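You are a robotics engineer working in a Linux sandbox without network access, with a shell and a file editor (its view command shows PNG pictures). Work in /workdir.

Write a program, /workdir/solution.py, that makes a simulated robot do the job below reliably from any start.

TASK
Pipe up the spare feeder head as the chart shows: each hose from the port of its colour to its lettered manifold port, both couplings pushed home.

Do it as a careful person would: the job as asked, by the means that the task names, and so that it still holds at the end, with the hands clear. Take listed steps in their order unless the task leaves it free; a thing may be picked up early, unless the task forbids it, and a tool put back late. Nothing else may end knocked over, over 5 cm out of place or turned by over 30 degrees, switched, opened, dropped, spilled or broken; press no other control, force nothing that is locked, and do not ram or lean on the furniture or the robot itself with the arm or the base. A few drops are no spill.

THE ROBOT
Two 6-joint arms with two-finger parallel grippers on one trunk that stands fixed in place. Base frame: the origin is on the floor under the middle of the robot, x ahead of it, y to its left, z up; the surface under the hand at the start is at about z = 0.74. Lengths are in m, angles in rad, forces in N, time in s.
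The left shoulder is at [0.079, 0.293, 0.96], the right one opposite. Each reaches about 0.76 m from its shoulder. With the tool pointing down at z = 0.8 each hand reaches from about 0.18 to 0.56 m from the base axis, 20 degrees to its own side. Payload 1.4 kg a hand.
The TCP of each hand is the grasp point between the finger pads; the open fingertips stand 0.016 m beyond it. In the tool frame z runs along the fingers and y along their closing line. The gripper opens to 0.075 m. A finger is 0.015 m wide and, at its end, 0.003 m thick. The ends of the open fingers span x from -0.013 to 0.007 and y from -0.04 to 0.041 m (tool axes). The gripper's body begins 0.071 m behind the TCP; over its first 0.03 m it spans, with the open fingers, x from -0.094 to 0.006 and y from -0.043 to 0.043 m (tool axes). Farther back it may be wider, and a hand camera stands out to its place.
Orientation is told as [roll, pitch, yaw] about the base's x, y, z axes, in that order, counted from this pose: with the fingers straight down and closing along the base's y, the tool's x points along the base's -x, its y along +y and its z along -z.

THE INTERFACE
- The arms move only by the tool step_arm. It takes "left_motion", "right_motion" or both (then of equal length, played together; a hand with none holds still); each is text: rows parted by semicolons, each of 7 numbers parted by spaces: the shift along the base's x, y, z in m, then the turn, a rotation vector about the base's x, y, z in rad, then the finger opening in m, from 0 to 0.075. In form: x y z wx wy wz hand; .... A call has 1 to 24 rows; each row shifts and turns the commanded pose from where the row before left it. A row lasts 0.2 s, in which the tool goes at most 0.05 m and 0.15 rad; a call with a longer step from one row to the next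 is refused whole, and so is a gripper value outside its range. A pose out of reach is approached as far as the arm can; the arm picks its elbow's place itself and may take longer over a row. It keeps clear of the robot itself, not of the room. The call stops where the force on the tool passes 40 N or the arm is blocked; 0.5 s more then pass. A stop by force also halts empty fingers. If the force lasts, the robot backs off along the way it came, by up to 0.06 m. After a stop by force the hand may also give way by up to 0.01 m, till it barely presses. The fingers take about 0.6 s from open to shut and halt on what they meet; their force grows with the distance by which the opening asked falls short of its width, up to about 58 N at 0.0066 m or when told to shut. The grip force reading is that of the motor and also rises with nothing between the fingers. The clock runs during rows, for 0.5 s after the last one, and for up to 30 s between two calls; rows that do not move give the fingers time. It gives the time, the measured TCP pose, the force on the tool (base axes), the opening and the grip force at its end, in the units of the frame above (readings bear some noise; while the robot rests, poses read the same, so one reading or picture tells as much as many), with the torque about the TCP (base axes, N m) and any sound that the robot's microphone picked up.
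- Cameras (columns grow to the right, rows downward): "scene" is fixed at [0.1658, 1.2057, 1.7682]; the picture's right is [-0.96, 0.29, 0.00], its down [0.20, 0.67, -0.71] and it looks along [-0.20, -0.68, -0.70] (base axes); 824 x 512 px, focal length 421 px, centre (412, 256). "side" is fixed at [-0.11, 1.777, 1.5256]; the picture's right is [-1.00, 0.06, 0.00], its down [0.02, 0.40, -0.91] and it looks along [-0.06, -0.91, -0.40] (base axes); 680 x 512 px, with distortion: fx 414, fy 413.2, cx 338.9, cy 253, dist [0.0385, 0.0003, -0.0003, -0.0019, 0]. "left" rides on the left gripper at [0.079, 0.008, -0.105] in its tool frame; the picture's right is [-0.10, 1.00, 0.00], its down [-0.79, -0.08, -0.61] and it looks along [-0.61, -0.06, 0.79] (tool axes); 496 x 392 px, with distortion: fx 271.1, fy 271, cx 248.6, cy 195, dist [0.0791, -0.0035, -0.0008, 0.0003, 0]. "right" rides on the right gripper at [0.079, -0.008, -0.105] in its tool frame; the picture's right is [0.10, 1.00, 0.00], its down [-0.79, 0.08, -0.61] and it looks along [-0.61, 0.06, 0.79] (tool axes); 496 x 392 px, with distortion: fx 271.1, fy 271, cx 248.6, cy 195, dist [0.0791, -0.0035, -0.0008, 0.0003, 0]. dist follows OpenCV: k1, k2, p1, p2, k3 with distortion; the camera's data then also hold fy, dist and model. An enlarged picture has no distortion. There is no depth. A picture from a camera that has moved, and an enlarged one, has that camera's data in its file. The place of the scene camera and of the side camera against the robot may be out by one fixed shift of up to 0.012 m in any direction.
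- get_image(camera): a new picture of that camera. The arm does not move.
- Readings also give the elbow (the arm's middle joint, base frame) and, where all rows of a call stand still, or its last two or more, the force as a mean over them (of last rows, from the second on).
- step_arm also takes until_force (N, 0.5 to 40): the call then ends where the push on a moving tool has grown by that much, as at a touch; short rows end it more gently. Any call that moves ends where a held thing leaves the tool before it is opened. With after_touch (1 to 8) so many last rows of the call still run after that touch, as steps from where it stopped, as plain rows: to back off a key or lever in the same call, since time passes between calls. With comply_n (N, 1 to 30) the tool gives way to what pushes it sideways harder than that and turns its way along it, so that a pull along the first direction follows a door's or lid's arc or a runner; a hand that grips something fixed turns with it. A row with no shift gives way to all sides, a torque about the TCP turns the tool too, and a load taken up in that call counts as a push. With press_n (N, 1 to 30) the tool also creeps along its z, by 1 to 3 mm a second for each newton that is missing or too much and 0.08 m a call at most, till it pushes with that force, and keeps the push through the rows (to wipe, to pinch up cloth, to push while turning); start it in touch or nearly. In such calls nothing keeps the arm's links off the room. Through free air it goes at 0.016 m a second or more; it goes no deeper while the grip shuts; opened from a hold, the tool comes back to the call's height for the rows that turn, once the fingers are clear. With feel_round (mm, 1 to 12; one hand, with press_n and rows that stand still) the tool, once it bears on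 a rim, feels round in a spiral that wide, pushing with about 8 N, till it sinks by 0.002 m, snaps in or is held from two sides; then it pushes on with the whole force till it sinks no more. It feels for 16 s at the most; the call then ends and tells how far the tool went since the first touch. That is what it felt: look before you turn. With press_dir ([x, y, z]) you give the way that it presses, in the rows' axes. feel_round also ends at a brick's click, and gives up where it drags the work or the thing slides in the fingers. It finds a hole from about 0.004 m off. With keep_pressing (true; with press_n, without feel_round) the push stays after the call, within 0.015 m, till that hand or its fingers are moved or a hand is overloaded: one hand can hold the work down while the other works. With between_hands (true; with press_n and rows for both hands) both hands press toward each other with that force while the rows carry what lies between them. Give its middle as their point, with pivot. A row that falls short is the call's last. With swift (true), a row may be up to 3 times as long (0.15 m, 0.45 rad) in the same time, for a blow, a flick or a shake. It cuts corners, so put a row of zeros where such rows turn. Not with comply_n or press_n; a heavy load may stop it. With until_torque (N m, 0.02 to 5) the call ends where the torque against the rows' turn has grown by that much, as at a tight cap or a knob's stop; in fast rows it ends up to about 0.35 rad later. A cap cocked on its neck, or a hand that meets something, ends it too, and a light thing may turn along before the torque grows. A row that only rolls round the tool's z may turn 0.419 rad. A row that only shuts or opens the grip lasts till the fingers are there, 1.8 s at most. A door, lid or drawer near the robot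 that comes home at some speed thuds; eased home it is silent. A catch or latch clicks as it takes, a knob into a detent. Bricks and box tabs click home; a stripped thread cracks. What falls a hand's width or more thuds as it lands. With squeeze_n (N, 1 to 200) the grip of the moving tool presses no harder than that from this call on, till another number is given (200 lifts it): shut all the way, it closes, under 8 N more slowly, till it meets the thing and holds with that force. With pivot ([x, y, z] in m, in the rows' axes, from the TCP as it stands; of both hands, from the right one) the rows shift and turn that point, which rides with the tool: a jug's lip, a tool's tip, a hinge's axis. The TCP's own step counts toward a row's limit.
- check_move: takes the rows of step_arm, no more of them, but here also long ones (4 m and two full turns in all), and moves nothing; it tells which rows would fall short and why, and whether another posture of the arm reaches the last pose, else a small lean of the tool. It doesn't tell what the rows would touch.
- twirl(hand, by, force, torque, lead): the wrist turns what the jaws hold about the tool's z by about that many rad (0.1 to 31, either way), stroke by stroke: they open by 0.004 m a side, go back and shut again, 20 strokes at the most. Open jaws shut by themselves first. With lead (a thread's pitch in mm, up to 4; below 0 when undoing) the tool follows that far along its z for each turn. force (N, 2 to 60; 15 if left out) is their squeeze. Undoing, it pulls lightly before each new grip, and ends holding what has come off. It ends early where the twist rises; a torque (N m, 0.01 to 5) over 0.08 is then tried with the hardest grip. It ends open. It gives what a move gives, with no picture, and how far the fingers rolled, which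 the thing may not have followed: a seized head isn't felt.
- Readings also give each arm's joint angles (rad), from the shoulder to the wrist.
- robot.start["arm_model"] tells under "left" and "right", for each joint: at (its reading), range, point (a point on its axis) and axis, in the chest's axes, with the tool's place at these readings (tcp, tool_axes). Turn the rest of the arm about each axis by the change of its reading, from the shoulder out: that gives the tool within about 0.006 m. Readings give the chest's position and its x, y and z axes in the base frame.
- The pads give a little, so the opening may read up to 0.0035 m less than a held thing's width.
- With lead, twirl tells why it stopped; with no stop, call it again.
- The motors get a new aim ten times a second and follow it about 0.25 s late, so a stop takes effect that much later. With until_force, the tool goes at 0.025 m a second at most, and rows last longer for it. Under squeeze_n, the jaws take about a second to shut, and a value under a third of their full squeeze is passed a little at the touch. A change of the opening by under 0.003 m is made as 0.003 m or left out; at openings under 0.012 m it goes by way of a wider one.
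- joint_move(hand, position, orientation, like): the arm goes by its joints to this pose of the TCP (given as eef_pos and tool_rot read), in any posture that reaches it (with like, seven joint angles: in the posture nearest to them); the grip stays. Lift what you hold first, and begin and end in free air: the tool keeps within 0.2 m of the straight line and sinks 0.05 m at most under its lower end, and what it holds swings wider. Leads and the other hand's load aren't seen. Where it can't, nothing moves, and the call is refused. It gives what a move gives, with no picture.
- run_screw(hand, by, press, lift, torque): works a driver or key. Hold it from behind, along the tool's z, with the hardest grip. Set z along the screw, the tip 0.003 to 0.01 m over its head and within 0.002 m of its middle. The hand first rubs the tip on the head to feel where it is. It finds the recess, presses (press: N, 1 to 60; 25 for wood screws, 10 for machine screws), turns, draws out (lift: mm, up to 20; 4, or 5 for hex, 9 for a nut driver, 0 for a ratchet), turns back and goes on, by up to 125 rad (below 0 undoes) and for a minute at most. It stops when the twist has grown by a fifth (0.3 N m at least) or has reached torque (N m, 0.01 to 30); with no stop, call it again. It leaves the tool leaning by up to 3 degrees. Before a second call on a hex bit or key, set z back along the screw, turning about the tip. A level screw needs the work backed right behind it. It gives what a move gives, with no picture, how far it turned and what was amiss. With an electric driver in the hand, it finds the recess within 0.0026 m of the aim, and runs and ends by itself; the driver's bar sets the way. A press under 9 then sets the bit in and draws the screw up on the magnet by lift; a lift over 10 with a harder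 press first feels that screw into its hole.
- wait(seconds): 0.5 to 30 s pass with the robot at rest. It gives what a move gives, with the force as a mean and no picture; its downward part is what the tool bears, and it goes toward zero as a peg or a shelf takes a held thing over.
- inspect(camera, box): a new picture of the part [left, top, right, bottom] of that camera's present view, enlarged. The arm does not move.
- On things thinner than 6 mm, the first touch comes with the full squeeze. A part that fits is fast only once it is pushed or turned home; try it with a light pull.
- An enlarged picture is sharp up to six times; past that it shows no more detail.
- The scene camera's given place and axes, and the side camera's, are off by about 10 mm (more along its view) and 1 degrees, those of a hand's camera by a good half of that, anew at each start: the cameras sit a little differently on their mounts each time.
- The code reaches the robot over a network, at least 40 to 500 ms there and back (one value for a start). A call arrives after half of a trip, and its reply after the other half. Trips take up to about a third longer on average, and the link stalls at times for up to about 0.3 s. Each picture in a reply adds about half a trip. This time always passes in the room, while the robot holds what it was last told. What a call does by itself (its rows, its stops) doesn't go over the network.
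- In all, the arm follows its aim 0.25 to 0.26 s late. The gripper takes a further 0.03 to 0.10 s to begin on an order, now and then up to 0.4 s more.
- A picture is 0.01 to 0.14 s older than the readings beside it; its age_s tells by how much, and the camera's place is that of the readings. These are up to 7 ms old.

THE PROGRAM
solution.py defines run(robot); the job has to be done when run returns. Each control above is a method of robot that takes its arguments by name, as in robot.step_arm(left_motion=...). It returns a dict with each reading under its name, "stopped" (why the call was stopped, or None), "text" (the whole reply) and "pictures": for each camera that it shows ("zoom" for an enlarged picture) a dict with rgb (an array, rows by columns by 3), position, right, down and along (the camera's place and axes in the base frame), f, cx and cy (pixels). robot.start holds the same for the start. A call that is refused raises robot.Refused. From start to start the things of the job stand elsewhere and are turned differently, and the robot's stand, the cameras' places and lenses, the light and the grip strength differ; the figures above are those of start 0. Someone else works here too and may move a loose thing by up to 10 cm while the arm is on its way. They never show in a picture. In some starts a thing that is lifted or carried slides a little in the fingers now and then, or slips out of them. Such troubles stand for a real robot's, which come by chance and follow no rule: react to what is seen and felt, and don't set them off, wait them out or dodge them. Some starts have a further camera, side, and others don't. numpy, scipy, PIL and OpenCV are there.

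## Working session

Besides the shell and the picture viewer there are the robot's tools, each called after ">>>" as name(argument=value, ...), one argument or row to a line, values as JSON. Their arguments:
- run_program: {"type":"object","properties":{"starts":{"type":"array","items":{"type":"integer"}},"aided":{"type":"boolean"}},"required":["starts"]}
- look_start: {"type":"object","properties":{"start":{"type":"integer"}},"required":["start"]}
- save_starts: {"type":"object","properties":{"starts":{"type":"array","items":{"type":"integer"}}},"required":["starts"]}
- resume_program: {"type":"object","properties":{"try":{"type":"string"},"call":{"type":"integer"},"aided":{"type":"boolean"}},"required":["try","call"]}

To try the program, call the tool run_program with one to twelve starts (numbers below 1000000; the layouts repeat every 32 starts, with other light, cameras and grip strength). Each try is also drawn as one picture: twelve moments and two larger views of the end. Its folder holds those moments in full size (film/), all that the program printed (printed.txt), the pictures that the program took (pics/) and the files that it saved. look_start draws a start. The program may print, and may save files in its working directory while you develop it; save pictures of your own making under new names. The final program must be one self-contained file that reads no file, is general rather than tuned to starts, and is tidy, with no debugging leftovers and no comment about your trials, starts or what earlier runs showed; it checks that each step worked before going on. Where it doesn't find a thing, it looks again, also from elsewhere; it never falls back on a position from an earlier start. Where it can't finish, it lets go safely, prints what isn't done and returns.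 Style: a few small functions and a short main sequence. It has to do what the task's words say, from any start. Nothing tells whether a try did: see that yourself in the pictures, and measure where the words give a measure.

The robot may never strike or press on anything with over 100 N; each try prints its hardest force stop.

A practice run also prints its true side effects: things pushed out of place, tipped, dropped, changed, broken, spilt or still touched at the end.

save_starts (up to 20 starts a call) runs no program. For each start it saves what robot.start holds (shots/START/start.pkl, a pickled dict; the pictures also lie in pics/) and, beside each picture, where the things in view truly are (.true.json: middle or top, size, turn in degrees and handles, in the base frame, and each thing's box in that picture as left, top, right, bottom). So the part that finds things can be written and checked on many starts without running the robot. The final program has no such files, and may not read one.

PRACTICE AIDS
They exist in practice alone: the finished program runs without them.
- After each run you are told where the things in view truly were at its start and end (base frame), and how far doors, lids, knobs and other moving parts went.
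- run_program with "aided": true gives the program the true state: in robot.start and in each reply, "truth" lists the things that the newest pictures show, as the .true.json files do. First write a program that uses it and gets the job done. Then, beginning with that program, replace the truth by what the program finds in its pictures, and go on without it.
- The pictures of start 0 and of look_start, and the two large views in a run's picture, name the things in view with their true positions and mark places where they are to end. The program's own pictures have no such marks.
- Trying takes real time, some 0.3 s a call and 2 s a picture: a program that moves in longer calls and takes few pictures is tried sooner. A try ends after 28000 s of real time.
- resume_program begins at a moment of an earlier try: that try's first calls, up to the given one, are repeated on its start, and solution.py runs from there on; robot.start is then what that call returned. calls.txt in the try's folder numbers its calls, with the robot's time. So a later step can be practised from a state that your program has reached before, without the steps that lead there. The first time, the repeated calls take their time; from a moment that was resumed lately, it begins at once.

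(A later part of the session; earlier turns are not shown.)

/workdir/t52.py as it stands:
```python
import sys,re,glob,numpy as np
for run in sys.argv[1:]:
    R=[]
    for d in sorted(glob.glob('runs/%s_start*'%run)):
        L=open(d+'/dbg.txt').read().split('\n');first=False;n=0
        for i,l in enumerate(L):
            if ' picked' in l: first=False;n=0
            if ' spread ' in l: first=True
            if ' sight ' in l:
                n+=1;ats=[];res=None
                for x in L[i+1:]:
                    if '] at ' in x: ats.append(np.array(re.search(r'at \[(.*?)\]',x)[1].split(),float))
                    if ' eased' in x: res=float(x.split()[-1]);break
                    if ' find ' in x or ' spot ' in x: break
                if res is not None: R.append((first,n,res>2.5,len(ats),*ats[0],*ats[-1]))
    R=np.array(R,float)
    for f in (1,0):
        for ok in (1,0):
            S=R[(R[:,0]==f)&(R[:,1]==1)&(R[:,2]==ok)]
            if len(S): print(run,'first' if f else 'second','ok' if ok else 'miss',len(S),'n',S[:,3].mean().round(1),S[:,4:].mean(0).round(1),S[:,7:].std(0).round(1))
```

>>> run_program(
  starts=[48,49,55,56,57,59],
  aided=true,
)

```text
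start 48: the program ran to its end; ended at 260 s after 118 calls; force stops 0; side effects: white hose b is still touched; picture: runs/035_start48/film.png
truly, at the start (base frame, m): green hose middle [0.361, 0.474, 0.744]; green coupling middle [0.459, 0.556, 0.748], turned -64.0 degrees; green coupling middle [0.486, 0.502, 0.748], turned -64.0 degrees; red hose middle [0.543, 0.399, 0.744]; red coupling middle [0.67, 0.396, 0.748], turned -105.0 degrees; red coupling middle [0.654, 0.338, 0.748], turned -105.0 degrees; blue hose middle [0.596, 0.177, 0.744]; blue coupling middle [0.645, 0.061, 0.748], turned -168.0 degrees; blue coupling middle [0.587, 0.048, 0.748], turned -168.0 degrees; yellow hose middle [0.321, -0.211, 0.744]; yellow coupling middle [0.441, -0.167, 0.748], turned -84.0 degrees; yellow coupling middle [0.447, -0.226, 0.749], turned -83.0 degrees; white hose middle [0.494, -0.232, 0.744]; white coupling middle [0.62, -0.209, 0.748], turned -93.0 degrees; white coupling middle [0.616, -0.269, 0.748], turned -93.0 degrees; end cone middle [0.483, -0.655, 0.751], turned -90.0 degrees
truly, at the end (base frame, m): green hose middle [0.361, 0.474, 0.744]; green coupling middle [0.459, 0.556, 0.748], turned -64.0 degrees; green coupling middle [0.486, 0.502, 0.748], turned -64.0 degrees; red hose middle [0.356, 0.098, 0.762]; red coupling middle [0.467, 0.212, 0.78], turned -89.0 degrees; red coupling middle [0.467, -0.017, 0.78], turned -91.0 degrees; blue hose middle [0.596, 0.177, 0.744]; blue coupling middle [0.645, 0.061, 0.748], turned -168.0 degrees; blue coupling middle [0.587, 0.048, 0.748], turned -168.0 degrees; yellow hose middle [0.431, -0.256, 0.744]; yellow coupling middle [0.495, -0.15, 0.748], turned -45.0 degrees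; yellow coupling middle [0.518, -0.166, 0.748], turned -32.0 degrees; white hose middle [0.479, 0.099, 1.078]; white coupling middle [0.474, 0.13, 0.862], turned 93.0 degrees; white coupling middle [0.493, 0.125, 1.295], turned -83.0 degrees; jogger pad middle [0.323, 0.635, 0.751], turned 0.0 degrees
        ^^^^^^^^^^^^^^^^^^^^^^^^^^^^^
RuntimeError: dev cap

start 49: the program ran to its end; ended at 265 s after 118 calls; force stops 0; side effects: white hose b is still touched; picture: runs/035_start49/film.png
truly, at the start (base frame, m): green hose middle [0.552, 0.428, 0.744]; green coupling middle [0.668, 0.48, 0.748], turned -80.0 degrees; green coupling middle [0.679, 0.421, 0.748], turned -80.0 degrees; red hose middle [0.552, 0.4, 0.749]; red coupling middle [0.669, 0.367, 0.748], turned -110.0 degrees; red coupling middle [0.65, 0.314, 0.748], turned -109.0 degrees; blue hose middle [0.636, 0.265, 0.745]; blue coupling middle [0.663, 0.166, 0.748], turned 168.0 degrees; blue coupling middle [0.604, 0.178, 0.748], turned 168.0 degrees; yellow hose middle [0.391, -0.102, 0.745]; yellow coupling middle [0.526, -0.093, 0.748], turned -101.0 degrees; yellow coupling middle [0.493, -0.182, 0.749], turned -110.0 degrees; white hose middle [0.509, -0.169, 0.744]; white coupling middle [0.637, -0.173, 0.748], turned -104.0 degrees; white coupling middle [0.62, -0.231, 0.748], turned -106.0 degrees; end cone middle [0.483, -0.605, 0.751], turned -90.0 degrees
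truly, at the end (base frame, m): green hose middle [0.552, 0.428, 0.744]; green coupling middle [0.668, 0.48, 0.748], turned -80.0 degrees; green coupling middle [0.679, 0.421, 0.748], turned -80.0 degrees; red hose middle [0.357, 0.155, 0.764]; red coupling middle [0.467, 0.262, 0.78], turned -89.0 degrees; red coupling middle [0.467, 0.033, 0.78], turned -90.0 degrees; blue hose middle [0.636, 0.265, 0.745]; blue coupling middle [0.663, 0.166, 0.748], turned 168.0 degrees; blue coupling middle [0.604, 0.178, 0.748], turned 169.0 degrees; yellow hose middle [0.446, -0.15, 0.744]; yellow coupling middle [0.556, -0.09, 0.748], turned -75.0 degrees; yellow coupling middle [0.57, -0.129, 0.748], turned -67.0 degrees; white hose middle [0.565, -0.231, 1.084]; white coupling middle [0.582, -0.183, 0.872], turned 56.0 degrees; white coupling middle [0.609, -0.237, 1.295], turned -114.0 degrees; jogger pad middle [0.323, 0.685, 0.751], turned 0.0 degrees
        ^^^^^^^^^^^^^^^^^^^^^^^^^^^^^
RuntimeError: dev cap

start 55: the program ran to its end; ended at 269 s after 118 calls; force stops 0; side effects: white hose is still touched; picture: runs/035_start55/film.png
truly, at the start (base frame, m): green hose middle [0.474, 0.445, 0.744]; green coupling middle [0.563, 0.535, 0.748], turned -59.0 degrees; green coupling middle [0.595, 0.484, 0.748], turned -58.0 degrees; red hose middle [0.344, 0.368, 0.745]; red coupling middle [0.458, 0.433, 0.749], turned -74.0 degrees; red coupling middle [0.472, 0.355, 0.748], turned -81.0 degrees; blue hose middle [0.62, 0.097, 0.744]; blue coupling middle [0.655, -0.026, 0.748], turned -178.0 degrees; blue coupling middle [0.595, -0.028, 0.748], turned -178.0 degrees; yellow hose middle [0.496, -0.225, 0.747]; yellow coupling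 middle [0.614, -0.174, 0.748], turned -85.0 degrees; yellow coupling middle [0.619, -0.234, 0.748], turned -85.0 degrees; white hose middle [0.382, -0.22, 0.744]; white coupling middle [0.507, -0.193, 0.748], turned -92.0 degrees; white coupling middle [0.505, -0.253, 0.748], turned -92.0 degrees; jogger pad middle [0.323, 0.635, 0.751], turned 0.0 degrees
truly, at the end (base frame, m): green hose middle [0.474, 0.445, 0.744]; green coupling middle [0.563, 0.535, 0.748], turned -59.0 degrees; green coupling middle [0.595, 0.484, 0.748], turned -58.0 degrees; red hose middle [0.356, 0.098, 0.761]; red coupling middle [0.467, 0.212, 0.78], turned -89.0 degrees; red coupling middle [0.467, -0.017, 0.78], turned -90.0 degrees; blue hose middle [0.62, 0.097, 0.744]; blue coupling middle [0.655, -0.026, 0.748], turned -178.0 degrees; blue coupling middle [0.595, -0.028, 0.748], turned -178.0 degrees; yellow hose middle [0.282, -0.247, 0.744]; yellow coupling middle [0.407, -0.225, 0.749], turned -99.0 degrees; yellow coupling middle [0.402, -0.281, 0.749], turned -96.0 degrees; white hose middle [0.436, 0.075, 1.075]; white coupling middle [0.448, 0.106, 0.86], turned 61.0 degrees; white coupling middle [0.48, 0.099, 1.286], turned -107.0 degrees; jogger pad middle [0.323, 0.635, 0.751], turned 0.0 degrees
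        ^^^^^^^^^^^^^^^^^^^^^^^^^^^^^
RuntimeError: dev cap

start 56: the program ran to its end; ended at 250 s after 118 calls; force stops 0; side effects: white hose a is still touched; picture: runs/035_start56/film.png
truly, at the start (base frame, m): green hose middle [0.353, 0.561, 0.744]; green coupling middle [0.482, 0.534, 0.748], turned -126.0 degrees; green coupling middle [0.447, 0.485, 0.748], turned -126.0 degrees; red hose middle [0.531, 0.355, 0.747]; red coupling middle [0.639, 0.3, 0.748], turned -122.0 degrees; red coupling middle [0.607, 0.249, 0.748], turned -122.0 degrees; blue hose middle [0.697, 0.208, 0.767]; blue coupling middle [0.668, 0.087, 0.749], turned 150.0 degrees; blue coupling middle [0.616, 0.117, 0.749], turned 150.0 degrees; yellow hose middle [0.508, -0.201, 0.744]; yellow coupling middle [0.626, -0.151, 0.748], turned -80.0 degrees; yellow coupling middle [0.636, -0.21, 0.748], turned -80.0 degrees; white hose middle [0.4, -0.361, 0.744]; white coupling middle [0.494, -0.275, 0.748], turned -61.0 degrees; white coupling middle [0.523, -0.327, 0.748], turned -61.0 degrees; end cone middle [0.483, -0.655, 0.751], turned -90.0 degrees
truly, at the end (base frame, m): green hose middle [0.353, 0.561, 0.744]; green coupling middle [0.482, 0.534, 0.748], turned -126.0 degrees; green coupling middle [0.447, 0.485, 0.748], turned -126.0 degrees; red hose middle [0.358, 0.105, 0.764]; red coupling middle [0.467, 0.212, 0.78], turned -89.0 degrees; red coupling middle [0.467, -0.017, 0.78], turned -90.0 degrees; blue hose middle [0.697, 0.208, 0.767]; blue coupling middle [0.668, 0.087, 0.749], turned 150.0 degrees; blue coupling middle [0.616, 0.117, 0.749], turned 150.0 degrees; yellow hose middle [0.508, -0.201, 0.744]; yellow coupling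 middle [0.626, -0.151, 0.748], turned -80.0 degrees; yellow coupling middle [0.636, -0.21, 0.748], turned -80.0 degrees; white hose middle [0.428, -0.289, 1.08]; white coupling middle [0.498, -0.275, 1.28], turned -70.0 degrees; white coupling middle [0.43, -0.344, 0.869], turned 124.0 degrees; jogger pad middle [0.323, 0.635, 0.751], turned 0.0 degrees
        ^^^^^^^^^^^^^^^^^^^^^^^^^^^^^
RuntimeError: dev cap

start 57: the program ran to its end; ended at 253 s after 118 calls; force stops 0; side effects: white hose a is still touched; picture: runs/035_start57/film.png
truly, at the start (base frame, m): green hose middle [0.479, 0.444, 0.744]; green coupling middle [0.572, 0.532, 0.748], turned -61.0 degrees; green coupling middle [0.602, 0.479, 0.748], turned -60.0 degrees; red hose middle [0.362, 0.444, 0.745]; red coupling middle [0.496, 0.453, 0.749], turned -100.0 degrees; red coupling middle [0.462, 0.358, 0.748], turned -115.0 degrees; blue hose middle [0.619, 0.245, 0.744]; blue coupling middle [0.645, 0.12, 0.748], turned 178.0 degrees; blue coupling middle [0.585, 0.122, 0.748], turned 178.0 degrees; yellow hose middle [0.338, -0.155, 0.744]; yellow coupling middle [0.466, -0.153, 0.748], turned -103.0 degrees; yellow coupling middle [0.452, -0.211, 0.748], turned -103.0 degrees; white hose middle [0.533, -0.326, 0.744]; white coupling middle [0.638, -0.254, 0.748], turned -69.0 degrees; white coupling middle [0.66, -0.31, 0.748], turned -69.0 degrees; jogger pad middle [0.323, 0.635, 0.751], turned 0.0 degrees
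truly, at the end (base frame, m): green hose middle [0.479, 0.444, 0.744]; green coupling middle [0.572, 0.532, 0.748], turned -61.0 degrees; green coupling middle [0.602, 0.479, 0.748], turned -60.0 degrees; red hose middle [0.356, 0.099, 0.761]; red coupling middle [0.467, 0.212, 0.78], turned -90.0 degrees; red coupling middle [0.467, -0.017, 0.78], turned -91.0 degrees; blue hose middle [0.619, 0.245, 0.744]; blue coupling middle [0.645, 0.12, 0.748], turned 178.0 degrees; blue coupling middle [0.585, 0.122, 0.748], turned 178.0 degrees; yellow hose middle [0.338, -0.155, 0.744]; yellow coupling middle [0.466, -0.153, 0.748], turned -103.0 degrees; yellow coupling middle [0.452, -0.211, 0.748], turned -103.0 degrees; white hose middle [0.555, -0.183, 1.079]; white coupling middle [0.618, -0.207, 1.285], turned -77.0 degrees; white coupling middle [0.536, -0.193, 0.859], turned 110.0 degrees; jogger pad middle [0.323, 0.635, 0.751], turned 0.0 degrees
        ^^^^^^^^^^^^^^^^^^^^^^^^^^^^^
RuntimeError: dev cap

start 59: the program ran to its end; ended at 284 s after 118 calls; force stops 0; side effects: white hose b is still touched; picture: runs/035_start59/film.png
truly, at the start (base frame, m): green hose middle [0.472, 0.478, 0.744]; green coupling middle [0.593, 0.525, 0.748], turned -82.0 degrees; green coupling middle [0.597, 0.465, 0.748], turned -82.0 degrees; red hose middle [0.333, 0.463, 0.746]; red coupling middle [0.459, 0.425, 0.749], turned -120.0 degrees; red coupling middle [0.411, 0.362, 0.748], turned -128.0 degrees; blue hose middle [0.605, 0.124, 0.744]; blue coupling middle [0.643, 0.002, 0.748], turned -176.0 degrees; blue coupling middle [0.583, -0.002, 0.748], turned -176.0 degrees; yellow hose middle [0.441, -0.189, 0.744]; yellow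 coupling middle [0.568, -0.176, 0.748], turned -98.0 degrees; yellow coupling middle [0.56, -0.235, 0.748], turned -98.0 degrees; white hose middle [0.432, -0.316, 0.744]; white coupling middle [0.556, -0.284, 0.748], turned -89.0 degrees; white coupling middle [0.556, -0.344, 0.748], turned -89.0 degrees; end cone middle [0.483, -0.655, 0.751], turned -90.0 degrees
truly, at the end (base frame, m): green hose middle [0.472, 0.478, 0.744]; green coupling middle [0.593, 0.525, 0.748], turned -82.0 degrees; green coupling middle [0.597, 0.464, 0.748], turned -82.0 degrees; red hose middle [0.356, 0.099, 0.761]; red coupling middle [0.467, 0.213, 0.78], turned -90.0 degrees; red coupling middle [0.467, -0.017, 0.78], turned -90.0 degrees; blue hose middle [0.605, 0.124, 0.744]; blue coupling middle [0.643, 0.002, 0.748], turned -176.0 degrees; blue coupling middle [0.583, -0.002, 0.748], turned -176.0 degrees; yellow hose middle [0.441, -0.189, 0.744]; yellow coupling middle [0.568, -0.176, 0.748], turned -98.0 degrees; yellow coupling middle [0.56, -0.235, 0.748], turned -98.0 degrees; white hose middle [0.462, 0.107, 1.08]; white coupling middle [0.466, 0.173, 0.875], turned 98.0 degrees; white coupling middle [0.464, 0.127, 1.295], turned -72.0 degrees; jogger pad middle [0.323, 0.635, 0.751], turned 0.0 degrees
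        ^^^^^^^^^^^^^^^^^^^^^^^^^^^^^
RuntimeError: dev cap
```

```bash
cd /workdir && ls && cat src/dev.py && grep -h carried runs/035_start*/dbg.txt | head -40; python t52.py 035; python sm.py 035 | head -80
```

```text
F14.pkl
F21.pkl
F8.pkl
G14.pkl
G21.pkl
G8.pkl
ba.py
ba14.pkl
ba21.pkl
ba8.pkl
build.sh
carries.pkl
cl.py
devbase.py
ds
dsl.py
ev.py
ev2.py
exp.py
exp1.py
exp_cal.py
exp_lay.py
exp_push.py
exp_survey.py
fake.py
fit1.py
fit2.py
fl.sh
geo1.py
geo2.py
kin.py
lay.py
lay2.py
lg.py
lite.py
mk.py
mkdata.py
mkds.py
mm.py
mont.py
mos.py
off.py
old
pics
recal.py
replay.txt
rod.py
rod2.py
rod3.py
rod4.py
rod5.py
rp.py
runs
shots
sm.py
snap.py
solution.py
src
st.py
start0
stops.py
t1.py
t10.py
t11.py
t12.py
t13.py
t14.py
t15.py
t16.py
t17.py
t18.py
t19.py
t2.py
t20.py
t21.py
t22.py
t23.py
t24.py
t25.py
t26.py
t27.py
t28.py
t29.py
t3.py
t30.py
t31.py
t32.py
t33.py
t34.py
t35.py
t36.py
t37.py
t38.py
t39.py
t4.py
t40.py
t41.py
t42.py
t43.py
t44.py
t45.py
t5.py
t50.py
t51.py
t52.py
t53.py
t54.py
t55.py
t56.py
t57.py
t6.py
t7.py
t8.py
t9.py
v
zs.py


# ================= DEV ONLY
import pickle as _pk, time as _tm, traceback as _tb, os as _os
np.set_printoptions(precision=4, suppress=True, linewidth=200)
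_LOG = []
_CAP = 118
_LAST = {}
def dbg(*a):
    with open('dbg.txt', 'a') as f: print('[%d]' % len(_LOG), *a, file=f)
def _unpack(y):
    x = dict(y); x['pictures'] = {c: {**p, 'rgb': cv2.imdecode(np.frombuffer(p['png'], np.uint8), 1)} for c, p in y.get('pictures', {}).items()}
    return x
def _pack(x):
    y = dict(x); y['pictures'] = {c: {**{a: b for a, b in p.items() if a != 'rgb'}, 'png': cv2.imencode('.png', np.ascontiguousarray(p['rgb']))[1].tobytes()} for c, p in x.get('pictures', {}).items()}
    return y
class _Rec:
    def __init__(s, r):
        s._r = r; s.start = r.start; s.Refused = r.Refused; s.old = []
        if r.start.get('time', 1) > 0.01:
            for line in open('/workdir/replay.txt'):
                name, n = line.split()
                st, L = _pk.load(open('/workdir/runs/%s/log.pkl' % name, 'rb'))
                if abs(next(e[2]['time'] for e in L[int(n) - 1::-1] if 'time' in e[2]) - r.start['time']) < 0.3: break
            s.start = _unpack(st); s.old = L[:int(n)]
            dbg('replay', name, n, r.start.get('time'), s.old[-1][2].get('time'))
        _LAST.update(s.start)
    def __getattr__(s, n):
        def call(**k):
            if len(_LOG) >= _CAP: raise RuntimeError('dev cap')
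            if len(_LOG) < len(s.old):
                e = s.old[len(_LOG)]
                if e[0] != n: raise RuntimeError('replay diverged at %d: %s vs %s' % (len(_LOG) + 1, e[0], n))
                if e[1] != k: dbg('replay args differ')
                _LOG.append(e); x = _unpack(e[2])
            else:
                x = getattr(s._r, n)(**k); _LOG.append((n, k, _pack(x)))
            _LAST.update(x); return x
        return call
_run = run
def run(robot):
    r = _Rec(robot); t = _tm.time(); c = _tm.process_time()
    try: _run(r)
    except BaseException: dbg(_tb.format_exc()); print(_tb.format_exc()[-60:])
    finally:
        _pk.dump((_pack(r.start), _LOG), open('log.pkl', 'wb'))
        dbg('real %.0f cpu %.0f' % (_tm.time() - t, _tm.process_time() - c))
def desc(g):
    if g is None: return None
    l = np.linalg.inv(g.site.pose) @ g.tool
    return '%s c%.2f s%.3f %s h%.0f z%s side%+.0f %s' % (g.arm.side[0].upper(), g.cost, g.site.behind, g.site.pose[:2, 3].round(3), heading(g.site.pose[:, 0]), l[:2, 2].round(1), g.site.side, 'PLUG' if g.plugs else '')
def tru(colour=None):
    T = [t for t in _LAST.get('truth') or [] if 'coupling' in t['name'] and colour and colour in t['name']]
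    return ' '.join('(%.3f %.3f %.0f h%.0f t%.0f)' % (*t['centre'][:2], t['centre'][2] * 1000 - 740, (t['yaw'] + 270) % 360 - 180, t['tilt']) for t in T)
def tip_truth(port):
    p = port[:3, 3]
    T = [t for t in _LAST.get('truth') or [] if 'coupling' in t['name'] and t['centre'][2] > 0.77 and abs(t['centre'][1] - p[1]) < 0.022]
    return ' '.join('(%.3f %.3f %.3f h%.0f t%.0f)' % (*t['centre'], (t['yaw'] + 270) % 360 - 180, t['tilt']) for t in T)
[89] carried True [0.4 0.  0.9] 
[90] carried True [-0.5  0.9 -0.2] 
[89] carried True [ 0.9 -1.   1.1] 
[89] carried True [-1.1  0.6  1.4] 
[91] carried True [ 0.1 -0.4 -0.3] 
[90] carried True [ 0.1 -0.6  0.6] 
035 first ok 6 n 1.0 [-3.7 -0.2  0.7 -3.7 -0.2  0.7] [0.6 0.6 0.7]
035 second ok 6 n 1.0 [-3.9  0.3  0.7 -3.9  0.3  0.7] [0.8 0.7 0.5]
035_start48 
  R@51  P.* P.*
  W@109  r25  end@118 395 cpu 24
035_start49 
  R@51  P.* ? P.*
  W@110  r25  end@118 383 cpu 24
035_start55 
  R@51  P.* P.*
  W@109  r54  end@118 395 cpu 22
035_start56 
  R@51  P.* P.*
  W@110  r25  end@118 370 cpu 23
035_start57 
  R@51  P.* P.*
  W@110  r25  end@118 370 cpu 24
035_start59 
  R@51  P.* P.*
  W@109  r25  end@118 399 cpu 24
```

```bash
cd /workdir && cat src/p1_core.py src/p2_head.py
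```

```text
"""Pipe up the feeder head: five hoses, each from its coloured port to its lettered port."""
from collections import namedtuple
from copy import copy

import cv2
import numpy as np
from scipy.ndimage import gaussian_filter1d, map_coordinates
from scipy.optimize import least_squares
from scipy.spatial.transform import Rotation

BENCH = 0.74
AHEAD, LEFT, UP = np.eye(3)
FINGERS_DOWN = np.diag([-1.0, 1.0, -1.0])


class Failure(Exception):
    """The job can't go on."""


# ---------------------------------------------------------------- geometry (of single poses or arrays of them)

def turn(vector):
    vector = np.asarray(vector, float)
    return Rotation.from_rotvec(vector.reshape(-1, 3)).as_matrix().reshape(*vector.shape, 3)


def about(axis, degrees):
    return turn(np.radians(degrees)[..., None] * axis)


def unit(vector):
    return vector / np.linalg.norm(vector, axis=-1, keepdims=True)


def frame(point=np.zeros(3), axes=np.eye(3)):
    pose = np.zeros(np.broadcast_shapes(np.shape(point)[:-1], axes.shape[:-2]) + (4, 4))
    pose[..., :3, :3], pose[..., :3, 3], pose[..., 3, 3] = axes, point, 1
    return pose


def place(pose, points):
    points = np.asarray(points)
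    return points @ np.swapaxes(pose[..., :3, :3], -1, -2) + (pose[..., None, :3, 3] if pose.ndim > 2 else pose[:3, 3])


def seen_from(pose, points):
    return place(np.linalg.inv(pose), points)


def nudge(six):
    """The pose for a shift and a rotation vector."""
    return frame(six[:3], turn(six[3:6]))


def change(start, end):
    """The shift and the rotation vector, in base axes, from one pose to another."""
    spin = end[..., :3, :3] @ np.swapaxes(start[..., :3, :3], -1, -2)
    vector = Rotation.from_matrix(spin.reshape(-1, 3, 3)).as_rotvec().reshape(spin.shape[:-1])
    return np.concatenate([end[..., :3, 3] - start[..., :3, 3], vector], axis=-1)


def rows_for(six, pace):
    count = int(max(np.linalg.norm(six[:3]) / pace, np.linalg.norm(six[3:]) / 0.14)) + 1
    return [six / count] * count


def shifted(pose, by):
    return frame(by) @ pose


def heading(vector):
    return np.degrees(np.arctan2(vector[..., 1], vector[..., 0]))


def hand_axes(yaw, tilt):
    """Fingers down, leant forward by tilt, then turned about the vertical by yaw (degrees)."""
    return about(UP, yaw) @ about(-LEFT, tilt) @ FINGERS_DOWN


def combinations(*values):
    """Every combination of these values, one in each row."""
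    return np.reshape(np.meshgrid(*values, indexing="ij"), (len(values), -1)).T


def grid(us, vs):
    """Points (u, v, 0), with u along the rows and v along the columns."""
    return combinations(us, vs, [0]).reshape(len(us), len(vs), 3)


# ---------------------------------------------------------------- arms and cameras

WIDE = 0.075
CAMERA = np.array([0.079, 0, -0.105])
SAFE_HEIGHT = 0.89
# How much each joint gives, unseen by its reading, for each metre that the hand reaches out from it.
SAG = np.array([0, 0.04, 0.035, 0, 0, 0])


def crowding(poses):
    """How much farther ahead each of these poses has to be for the hand's camera to clear the robot's chest."""
    x, y, z = np.moveaxis((poses @ np.r_[CAMERA, 1])[..., :3], -1, 0)
    return np.maximum(0.208 - 0.5 * np.maximum(abs(y) - 0.35, 0) - np.maximum(z - 0.99, 0) - x, 0)


class Arm:
    """One arm. Poses are true ones: the calibrated joint offsets are applied to the readings."""
    JOINTS = [0, 1, 3, 4, 5, 6]

    def __init__(self, robot, side):
        self.robot, self.side, self.sign = robot, side, 1 if side == "left" else -1
        model, chest = robot.start["arm_model"][side], np.array(robot.start["chest position"])
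        self.rest, limits, points, axes = (
            np.array(model[key])[self.JOINTS] for key in ("at", "range", "point", "axis"))
        self.points, self.axes = points + chest, unit(axes)
        self.low, self.high = np.maximum(limits[:, 0] + 0.06, [-9, -9, 0.5, -9, -9, -9]), limits[:, 1] - 0.06
        self.tool = frame(chest + model["tcp"], Rotation.from_matrix(np.transpose(model["tool_axes"])).as_matrix())
        self.offsets, self.mount, self.play_angle = np.zeros(6), np.zeros(6), 0.0
        self.grip, self.tint, self.shot, self.sounds = WIDE, None, None, ""
        self.take(robot.start)

    def take(self, reply):
        self.reply = reply
        self.sounds += str(reply.get("heard") or "")
        self.joints = np.array(reply[self.side + "_joint angles"])[self.JOINTS]
        self.read = frame(reply[self.side + "_eef_pos"],
                          Rotation.from_euler("xyz", reply[self.side + "_tool_rot"]).as_matrix() @ FINGERS_DOWN)
        self.width = reply[self.side + "_width"]
        self.force = np.array(reply[self.side + "_force"])

    def heard(self, sound):
        """Whether this sound has come since it was last asked for."""
        came, self.sounds = sound in self.sounds, self.sounds.replace(sound, "")
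        return came

    def chain(self, joints):
        """The tool's pose, and a point on each joint's axis with that axis."""
        spins = turn(self.axes * (joints - self.rest)[..., None])
        links = frame(self.points - (spins @ self.points[..., None])[..., 0], spins)
        for i in range(1, 6):
            links[..., i, :, :] = links[..., i - 1, :, :] @ links[..., i, :, :]
        points, axes = ((links[..., :3, :3] @ rest[..., None])[..., 0] for rest in (self.points, self.axes))
        return links[..., 5, :, :] @ self.tool, points + links[..., :3, 3], axes

    def correction(self, joints):
        """What takes a pose as read at these joint angles to the true one."""
        read, points, axes = self.chain(joints)
        levers = (np.cross(place(read, [-0.035, 0, -0.13]) - points, -UP) * axes).sum(axis=1)
        slack = SAG * (levers - 0.27) + np.eye(6)[4] * self.play_angle * np.tanh(levers[4] / 0.004)
        return self.chain(joints + self.offsets + slack)[0] @ np.linalg.inv(read)

    @property
    def pose(self):
        return self.correction(self.joints) @ self.read

    def solve(self, poses, lever=0.2):
        """The joint readings that come nearest to these poses, and whether they reach them."""
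        joints = np.zeros(poses.shape[:-2] + (6,)) + [0, 0.6, 1.5, 0.8, 1.57, 0]
        joints[..., 0] = np.radians(heading(poses[..., :3, 3] - self.points[0])) * self.axes[0, 2]
        weights = np.repeat([1, lever], 3)
        for _ in range(25):
            now, points, axes = self.chain(joints + self.offsets)
            miss = change(now, poses) * weights
            slopes = np.concatenate([np.cross(axes, now[..., None, :3, 3] - points), axes], axis=-1) * weights
            pull = (slopes @ miss[..., None])[..., 0]
            free = np.where(pull > 0, joints < self.high, joints > self.low)[..., None]
            normal = slopes * free @ np.swapaxes(slopes * free, -1, -2) + 3e-4 * np.eye(6)
            step = np.linalg.solve(normal, pull[..., None] * free)[..., 0]
            step /= np.maximum(1, np.abs(step).max(axis=-1, keepdims=True) / 0.5)
            joints = np.clip(joints + step, self.low, self.high)
        return joints, np.linalg.norm(miss, axis=-1) < 0.0005

    def reaches(self, poses):
        return self.solve(poses)[1] & (crowding(poses) == 0)

    def nearest(self, pose):
        """This pose, or the nearest that the arm can take."""
        return self.chain(self.solve(pose, lever=0.05)[0] + self.offsets)[0]

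    def play(self, rows, **options):
        """Run rows of a shift and a turn each. False if they were stopped."""
        for first in range(0, len(rows), 24):
            text = ";".join(" ".join("%.5f" % v for v in (*row, self.grip)) for row in rows[first:first + 24])
            self.take(self.robot.step_arm(**{self.side + "_motion": text}, **options))
            if self.reply["stopped"]:
                return False
        return True

    def move(self, *poses, pace=0.045, **options):
        """Go through these poses in straight lines, at pace metres a row, and ease into the last."""
        rows, last = [], self.read
        for pose, joints in zip(poses, self.solve(np.array(poses))[0]):
            goal = np.linalg.inv(self.correction(joints)) @ pose
            rows += rows_for(change(last, goal), pace)
            last = goal
        return self.play(rows[:-1] + [rows[-1] * part for part in (0.55, 0.27, 0.12, 0.06, 0)], **options)

    def route(self, *stops):
        """Poses that lead the joints evenly through these stops, or as near to them as they can come."""
        path = np.vstack([self.joints, self.solve(np.array(stops), lever=0.05)[0]])
        legs = [np.linspace(a, b, int(np.abs(b - a).max() / 0.27) + 2)[1:] for a, b in zip(path, path[1:])]
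        poses = self.chain(np.vstack(legs) + self.offsets)[0]
        return list(shifted(poses, np.outer(crowding(poses), AHEAD)))

    def travel(self, pose, *then):
        """Go to this pose by way of the free air over the bench, then through the others."""
        ends = [shifted(end, UP * max(0, SAFE_HEIGHT - end[2, 3])) for end in (self.pose, pose)]
        near = np.linalg.norm(change(*ends)[:2]) < 0.04 and np.linalg.norm(change(*ends)[3:]) < 0.35
        return self.move(*self.route(*([] if near else ends), pose), *then)

    def set_grip(self, width, **options):
        self.grip = width
        self.play([np.zeros(6)] * 2, **options)

    def park(self):
        home = frame([0.22, 0.48 * self.sign, 1.0], hand_axes(40 * self.sign, 6))
        if np.linalg.norm(change(self.pose, home)[:3]) > 0.03:
            self.travel(home)

    def look(self, box=None):
        if box is not None:
            return Shot(self, self.robot.inspect(camera=self.side, box=box)["pictures"]["zoom"])
        self.shot = Shot(self, self.robot.get_image(camera=self.side)["pictures"][self.side])
        return self.shot

    def zoom(self, point, half):
        """An enlarged picture round this point, half pixels to each side."""
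        spot = self.shot.pixels(place(self.shot.tool, seen_from(self.pose, point)))
        half = np.array([half, 0.8 * half])
        spot = np.clip(spot, half, self.shot.rgb.shape[1::-1] - half)
        return self.look([int(v) for v in (*spot - half, *spot + half)])


class Shot:
    """A picture of a hand camera."""

    def __init__(self, arm, picture):
        self.arm, self.joints, self.tool_read, self.width = arm, arm.joints, arm.read, arm.width
        self.rgb = picture["rgb"].astype(np.float32)
        self.focal = np.array([picture["f"], picture.get("fy", picture["f"])])
        self.centre = np.array([picture["cx"], picture["cy"]])
        self.dist = np.array(picture.get("dist", np.zeros(5)), float)
        axes = np.transpose([picture["right"], picture["down"], picture["along"]])
        self.read = frame(picture["position"], Rotation.from_matrix(axes).as_matrix())
        self.update()

    def update(self):
        correction = self.arm.correction(self.joints)
        self.pose, self.tool = correction @ self.read @ nudge(self.arm.mount), correction @ self.tool_read
        self.eye = self.pose[:3, 3]

    def pixels(self, points, pose=None):
        local = seen_from(self.pose if pose is None else pose, points)
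        depth = np.maximum(local[..., 2], 1e-3)
        x, y = local[..., 0] / depth, local[..., 1] / depth
        k1, k2, p1, p2, k3 = self.dist
        r2 = np.minimum(x * x + y * y, 4)
        gain = 1 + r2 * (k1 + r2 * (k2 + r2 * k3))
        return np.stack([x * gain + 2 * p1 * x * y + p2 * (r2 + 2 * x * x),
                         y * gain + 2 * p2 * x * y + p1 * (r2 + 2 * y * y)], -1) * self.focal + self.centre

    def on_level(self, pixels, height):
        """Where the rays of these pixels meet a level plane."""
        flat = (np.reshape(pixels, (-1, 1, 2)) - self.centre) / self.focal
        flat = cv2.undistortPoints(flat, np.eye(3), self.dist).reshape(-1, 2)
        rays = np.c_[flat, np.ones(len(flat))] @ self.pose[:3, :3].T
        return self.eye + rays * (height - self.eye[2]) / rays[:, 2:]

    def sample(self, points, image=None):
        """The image's values where a grid of points shows; zero outside it."""
        return cv2.remap(self.rgb if image is None else image, np.float32(self.pixels(points)), None, cv2.INTER_LINEAR)


def view_of(target, distance, yaw, tilt, roll=0):
    """A pose from which the target shows in the open part of the picture, clear of the fingers."""
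    axes = hand_axes(yaw, tilt) @ about(UP, roll)
    return frame(target - axes @ (np.array([-0.33, 0, 0.94]) * distance + CAMERA), axes)


# ---------------------------------------------------------------- colours

# Hue in degrees and saturation of each colour, after dividing by the bench's own colour.
HUES = {"red": (0, 1.1), "yellow": (43, 0.72), "green": (136, 0.52), "blue": (-133, 0.7)}


def light_and_chroma(image):
    light = image.mean(axis=-1) + 0.03
    red, green, blue = np.moveaxis(image, -1, 0) / light
    return light, (2 * red - green - blue) / 6 ** 0.5 + 1j * (green - blue) / 2 ** 0.5


def share(colour, image, ground=1.0):
    """How much of this colour each pixel holds, from 0 to 1. In the image the bench is (1, 1, 1)."""
    light, chroma = light_and_chroma(image)
    if colour == "white":
        return np.float32(np.clip((light / ground - 1.1) / 0.35, 0, 1) * np.clip((0.3 - abs(chroma)) / 0.12, 0, 1))
    hue, full = HUES[colour]
    chroma = chroma * np.exp(-1j * np.radians(hue))
    return np.float32(np.clip(1.4 * (chroma.real - 1.8 * abs(chroma.imag)) / full - 0.1, 0, 1))


def bench_colour(shot):
    """The colour of the bare bench in this picture: its known tint, as bright as it shows here."""
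    pixels = shot.rgb[:len(shot.rgb) // 2:3, ::3].reshape(-1, 3) / shot.arm.tint
    light = pixels.mean(axis=1)
    plain = np.linalg.norm(pixels - light[:, None], axis=1) < 0.055 * light
    return np.float32(shot.arm.tint * np.median(light[plain] if plain.mean() > 0.05 else light))


# ---------------------------------------------------------------- the head, and calibration on it

# The head's frame has its origin in the middle manifold port, x into the ports and y to the left.
PORT_Y = np.array([185, 140, 90, 45, 0, -45, -90, -140, -185, -230]) / 1000
PORT_HEIGHT = 0.040
MANIFOLD = [2, 3, 4, 5, 6]
COLOURED = [0, 1, 7, 8, 9]
FACE_STEP = 0.0005


def ports(head):
    return place(head, np.outer(PORT_Y, LEFT))


def disc(radius):
    """A round kernel with a soft edge; the radius is in pixels."""
    span = np.arange(-15, 16)
    return np.clip(radius + 0.5 - np.hypot(*np.meshgrid(span, span)), 0, 1).astype(np.float32)


def holes(shot, head, ys, zs):
    """Pixels of the dark, round holes that show in this part of the head's face."""
    light = shot.sample(place(head, grid(zs, ys)[..., ::-1])).max(axis=2)
    core, rim = disc(0.0046 / FACE_STEP), disc(0.007 / FACE_STEP)
    match = cv2.filter2D(light, -1, (rim - core) / (rim - core).sum() - core / core.sum())
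    soft = cv2.GaussianBlur(light, (0, 0), 1.5)
    peaks = (match == cv2.dilate(match, np.ones((21, 21)))) & (match > 4)
    circle = about(UP, np.arange(0, 360, 15))[:, :2, 0].T / FACE_STEP
    found = []
    for row, col in np.argwhere(peaks[20:-20, 20:-20]) + 20:
        inner, outer = (soft[tuple(np.rint(circle * radius + [[row], [col]]).astype(int))] for radius in (0.002, 0.009))
        if outer.min() > 1.45 * inner.max() + 4 and outer.max() < 1.6 * outer.min():
            fine = [(a - c) / (2 * (a - 2 * b + c)) * FACE_STEP
                    for a, b, c in (match[row - 1:row + 2, col], match[row, col - 1:col + 2])]
            found.append(shot.pixels(place(head, [0, ys[col] + fine[1], zs[row] + fine[0]])))
    return found


def ring_colours(shot, spots, radius):
    """The colour on a circle round each of these points of the head's face."""
    return np.median(shot.sample(spots[:, None] + radius * about(AHEAD, np.arange(0, 360, 15)) @ UP), axis=1)


def match_row(shot, pixels):
    """Match holes to the row of ports: a score, the head's pose, and the pixel of each port that shows."""
    spots = shot.on_level(pixels, BENCH + PORT_HEIGHT)
    ring, beyond = ring_colours(shot, spots, 0.013), ring_colours(shot, spots, 0.0175)
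    ringed = np.linalg.norm(ring - beyond, axis=1) > 0.12 * np.linalg.norm(beyond, axis=1)
    unlike = np.isin(np.arange(len(PORT_Y)), MANIFOLD)[:, None] == ringed
    spots = spots[:, 0] + 1j * spots[:, 1]
    one, other, left, right = np.int32(combinations(*[range(len(spots))] * 2, *[range(len(PORT_Y))] * 2)).T
    along = (spots[one] - spots[other]) / np.maximum(PORT_Y[left] - PORT_Y[right], 1e-9)
    middle = spots[one] - along * PORT_Y[left]
    gaps = abs((middle[:, None] + along[:, None] * PORT_Y)[..., None] - spots) + unlike
    scores = np.exp(-(gaps.min(axis=2) / 0.005) ** 2).sum(axis=1) * (abs(abs(along) - 1) < 0.12) * (along.imag > 0.8)
    best = scores.argmax()
    head = frame([middle[best].real, middle[best].imag, BENCH + PORT_HEIGHT], turn(UP * np.angle(along[best] / 1j)))
    return scores[best], head, {i: pixels[gap.argmin()] for i, gap in enumerate(gaps[best]) if gap.min() < 0.007}


def search_head(shot):
    """Look for the row of ports anywhere in a picture whose camera may be well askew."""
    pixels, matches, askew = [], [(0, None, {})], copy(shot)
    for ahead in (0.14, 0.18, 0.22, 0.27, 0.33):
        wall = frame([shot.eye[0] + ahead, shot.eye[1], BENCH + PORT_HEIGHT])
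        for pixel in holes(shot, wall, np.arange(-0.36, 0.36, FACE_STEP), np.arange(-0.09, 0.08, FACE_STEP)):
            if all(np.linalg.norm(pixel - other) > 8 for other in pixels):
                pixels.append(pixel)
    for error in combinations(range(-12, 13, 4), range(-12, 13, 4), [0]) if pixels else []:
        askew.pose = frame(shot.eye, turn(np.radians(error)) @ shot.pose[:3, :3])
        matches.append(match_row(askew, np.array(pixels)))
    _, head, seen = max(matches, key=lambda match: match[0])
    return (head, seen) if len(seen) >= 5 and 0 < len(set(seen) & set(MANIFOLD)) < len(seen) else (None, {})


def ports_near(shot, head, within):
    """The pixel of each port that shows within this distance of where it is expected."""
    span = np.arange(-within - 0.011, within + 0.011, FACE_STEP)
    found = {index: holes(shot, head, span + y, span) for index, y in enumerate(PORT_Y)}
    return {index: pixels[0] for index, pixels in found.items() if len(pixels) == 1}


# The corners of the open fingertips that stand out farthest in the hand's picture, in tool axes.
TIP_CORNERS = np.array([[0.0065, -0.0391, 0.0148], [0.0065, 0.0391, 0.0148]])


def fingertip_pixels(opened, shut):
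    """The two open fingertips, from two pictures of the same place; None if they don't stand out."""
    ratio = np.divide(*(cv2.GaussianBlur(shot.rgb.max(axis=2) + 1, (0, 0), 0.8) for shot in (opened, shut)))
    ratio /= np.median(ratio)
    cover = np.clip((0.95 - ratio) / (0.95 - np.percentile(ratio, 3)), 0, 1)
    _, labels, sizes, _ = cv2.connectedComponentsWithStats(
        cv2.morphologyEx(np.uint8(cover > 0.45), cv2.MORPH_OPEN, np.ones((3, 3))))
    tips = []
    for label in 1 + np.argsort(sizes[1:, cv2.CC_STAT_AREA])[-2:]:
        rows, cols = np.nonzero(labels == label)
        top = max(rows.min(), 3)
        col = cols[rows < top + 4].mean()
        tips.append([col, top + 2.5 - cover[top - 3:top + 3, int(col):int(col) + 2].mean(axis=1).sum()])
    tips, expected = np.array(sorted(tips)), opened.pixels(place(opened.tool_read, TIP_CORNERS), opened.read)
    return tips if len(tips) == 2 and np.abs(tips - expected).max() < 0.2 * opened.focal[0] else None


def whitening(shot, points):
    """Weighs the misses of these points' pixels, given that each joint has a little play."""
    _, pivots, axes = shot.arm.chain(shot.joints)
    base = shot.pixels(points)
    slopes = np.array([(shot.pixels(points - 1e-4 * np.cross(axis, points - pivot)) - base).ravel() / 1e-4
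                       for pivot, axis in zip(pivots, axes)])
    slopes *= np.radians([0.1, 0.1, 0.1, 0.15, 0.2, 0.15])[:, None]
    return np.linalg.inv(np.linalg.cholesky(slopes.T @ slopes + np.eye(base.size) * (0.001 * shot.focal[0]) ** 2))


class Calibration:
    """Fits the head's pose, and each arm's joint offsets and camera mount, to what was seen."""
    SPREAD = np.r_[np.radians([1, 1, 1, 2.5, 2.5, 2.5]), 0.005, 0.005, 0.009, np.radians([0.5, 0.5, 0.5, 0.3])]
    # Views of the ports: y along the head, distance, yaw, tilt, roll.
    VIEWS = {"left": [(0.08, 0.22, 0, 35, 0), (0, 0.28, 0, 35, 45), (-0.1, 0.28, -25, 35, -50), (-0.15, 0.22, 0, 33, 0),
                      (0.1, 0.26, -35, 20, 0), (0, 0.3, 0, 25, 0), (0.1, 0.25, 0, 30, -40), (-0.1, 0.25, -30, 30, 20)],
             "right": [(-0.12, 0.24, 0, 33, 0), (-0.12, 0.29, 10, 25, 0), (-0.14, 0.27, 10, 35, 45),
                       (-0.14, 0.27, 10, 35, -45), (-0.17, 0.24, 40, 25, 0), (-0.06, 0.26, 25, 35, 0),
                       (-0.17, 0.22, 0, 25, 0), (-0.1, 0.28, 30, 30, 30)]}

    def __init__(self, arms):
        self.arms, self.head = arms, None
        self.sightings, self.tips = [], []

    def misfit(self, values):
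        self.head = frame(values[:3], turn(UP * values[3]))
        errors = values[4:].reshape(len(self.arms), -1)
        for arm, error in zip(self.arms, errors):
            arm.offsets, arm.mount, arm.play_angle = error[:6], error[6:12], error[12]
        misses = [(errors / self.SPREAD).ravel(), [(values[2] - BENCH - PORT_HEIGHT) / 0.0004]]
        for shot, indices, pixels, weight in self.sightings:
            shot.update()
            misses.append(weight @ (shot.pixels(ports(self.head)[indices]) - pixels).ravel())
        for shot, pixels in self.tips:
            miss = shot.pixels(place(shot.tool_read, TIP_CORNERS), shot.read @ nudge(shot.arm.mount)) - pixels
            misses.append(miss.ravel() / shot.focal[0] / 0.001)
        return np.concatenate(misses)

    def fit(self):
        start = np.r_[self.head[:3, 3], change(frame(), self.head)[5],
                      np.ravel([np.r_[arm.offsets, arm.mount, arm.play_angle] for arm in self.arms])]
        self.misfit(least_squares(self.misfit, start, x_scale=0.01, max_nfev=12).x)

    def add(self, shot, seen):
        """Take in the ports seen in a picture, but for those that don't fit. False if too few do."""
        while len(seen) >= 4:
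            indices, pixels = list(seen), np.array(list(seen.values()))
            self.sightings.append((shot, indices, pixels, whitening(shot, ports(self.head)[indices])))
            self.fit()
            misses = np.linalg.norm(shot.pixels(ports(self.head)[indices]) - pixels, axis=1)
            dbg('sighting', shot.arm.side, indices, misses.max().round(1))
            if misses.max() < 5:
                return True
            self.sightings.pop()
            del seen[indices[misses.argmax()]]
        self.fit()
        return False

    def sight_fingertips(self, arm):
        """Find the fingertips in the hand's picture, and the bench's tint behind them."""
        for y in (0.09, 0.0, 0.18):
            arm.grip = WIDE
            arm.travel(frame([0.30, y + 0.06 * arm.sign, 0.87], FINGERS_DOWN))
            opened = arm.look([115, 50, 385, 215])
            arm.set_grip(0.0)
            tips = fingertip_pixels(opened, arm.look([115, 50, 385, 215]))
            if tips is not None:
                self.tips.append((opened, tips))
                colour = np.median(opened.rgb.reshape(-1, 3), axis=0)
                arm.tint = colour / colour.mean()
                return
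        raise Failure("the %s camera doesn't show the fingertips" % arm.side)

    def find_head(self, arm):
        for y, tilt in ((0.19, 25), (0.05, 25), (0.33, 25), (0.15, 40), (-0.1, 30)):
            arm.travel(frame([0.32, y, 0.95], hand_axes(0, tilt)))
            shot = arm.look()
            self.head, seen = search_head(shot)
            if seen and self.add(shot, seen):
                return
        raise Failure("the feeder head wasn't found")

    def sight_ports(self, arm):
        good = 0
        for y, *view in self.VIEWS[arm.side]:
            arm.travel(view_of(place(self.head, LEFT * y), *view))
            shot = arm.look()
            good += self.add(shot, ports_near(shot, self.head, 0.015) if good > 1 else search_head(shot)[1])
            if good == 5:
                break
        if good < 3:
            raise Failure("the %s camera doesn't show the ports" % arm.side)

    def coloured_ports(self):
        """The port of each colour."""
        rings = {index: [] for index in COLOURED}
        for shot, indices, *_ in self.sightings:
            for index, ring in zip(indices, ring_colours(shot, ports(self.head)[indices], 0.012) / bench_colour(shot)):
                rings.get(index, []).append(ring)
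        rings = np.array([np.median(ring or [np.ones(3)], axis=0) for ring in rings.values()])
        found = {colour: COLOURED[share(colour, rings).argmax()] for colour in HUES if share(colour, rings).max() > 0.3}
        rest = set(COLOURED) - set(found.values())
        if len(rest) > 1:
            raise Failure("the ports' colours can't be told apart")
        return {**found, "white": rest.pop()}


def chart_rows(shot, head):
    """The colours of the chart's bars from row A down to row E; None if they don't all show."""
    sheet = head @ frame([0.33, 0, 0.09], about(LEFT, -55) @ FINGERS_DOWN)
    image = shot.sample(place(sheet, grid(np.arange(-0.2, 0.2, 0.001), np.arange(0.3, -0.3, -0.001)))) / bench_colour(shot)
    light, chroma = light_and_chroma(image)
    paper = cv2.morphologyEx(np.uint8((light > 1.3) & (abs(chroma) < 0.3)), cv2.MORPH_CLOSE, np.ones((30, 1)))
    starts = {}
    for colour in HUES:
        bars = cv2.morphologyEx(np.uint8(share(colour, image) * paper > 0.4), cv2.MORPH_OPEN, np.ones((3, 25)))
        count, labels, sizes, _ = cv2.connectedComponentsWithStats(bars)
        if count < 2:
            return None
        rows, cols = np.nonzero(labels == 1 + sizes[1:, cv2.CC_STAT_AREA].argmax())
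        starts[colour] = np.array([rows[cols < cols.min() + 5].mean(), cols.min()])
    order = sorted(starts, key=lambda colour: starts[colour][0])
    steps = np.diff([starts[colour][0] for colour in order])
    row, col = np.int32(2 * starts[order[0]] - starts[order[1]])
    letter_above = np.mean(light[row - 8:row + 8, col - 22:col - 6] < 0.9) > 0.5
    order.insert(steps.argmax() + 1 if steps.max() > 1.5 * steps.min() else 0 if letter_above else 4, "white")
    dbg('chart', starts, letter_above)
    return order if np.ptp([col for _, col in starts.values()]) < 0.8 * steps.sum() else None


def read_chart(arm, head):
    """The manifold port of each colour."""
    for yaw, tilt in ((0, 42), (-15, 42), (15, 50)):
        arm.travel(view_of(place(head, [0.3, 0, 0.03]), 0.47, yaw, tilt))
        order = chart_rows(arm.look(), head)
        if order:
            return dict(zip(order, MANIFOLD))
    raise Failure("the chart can't be read")
```

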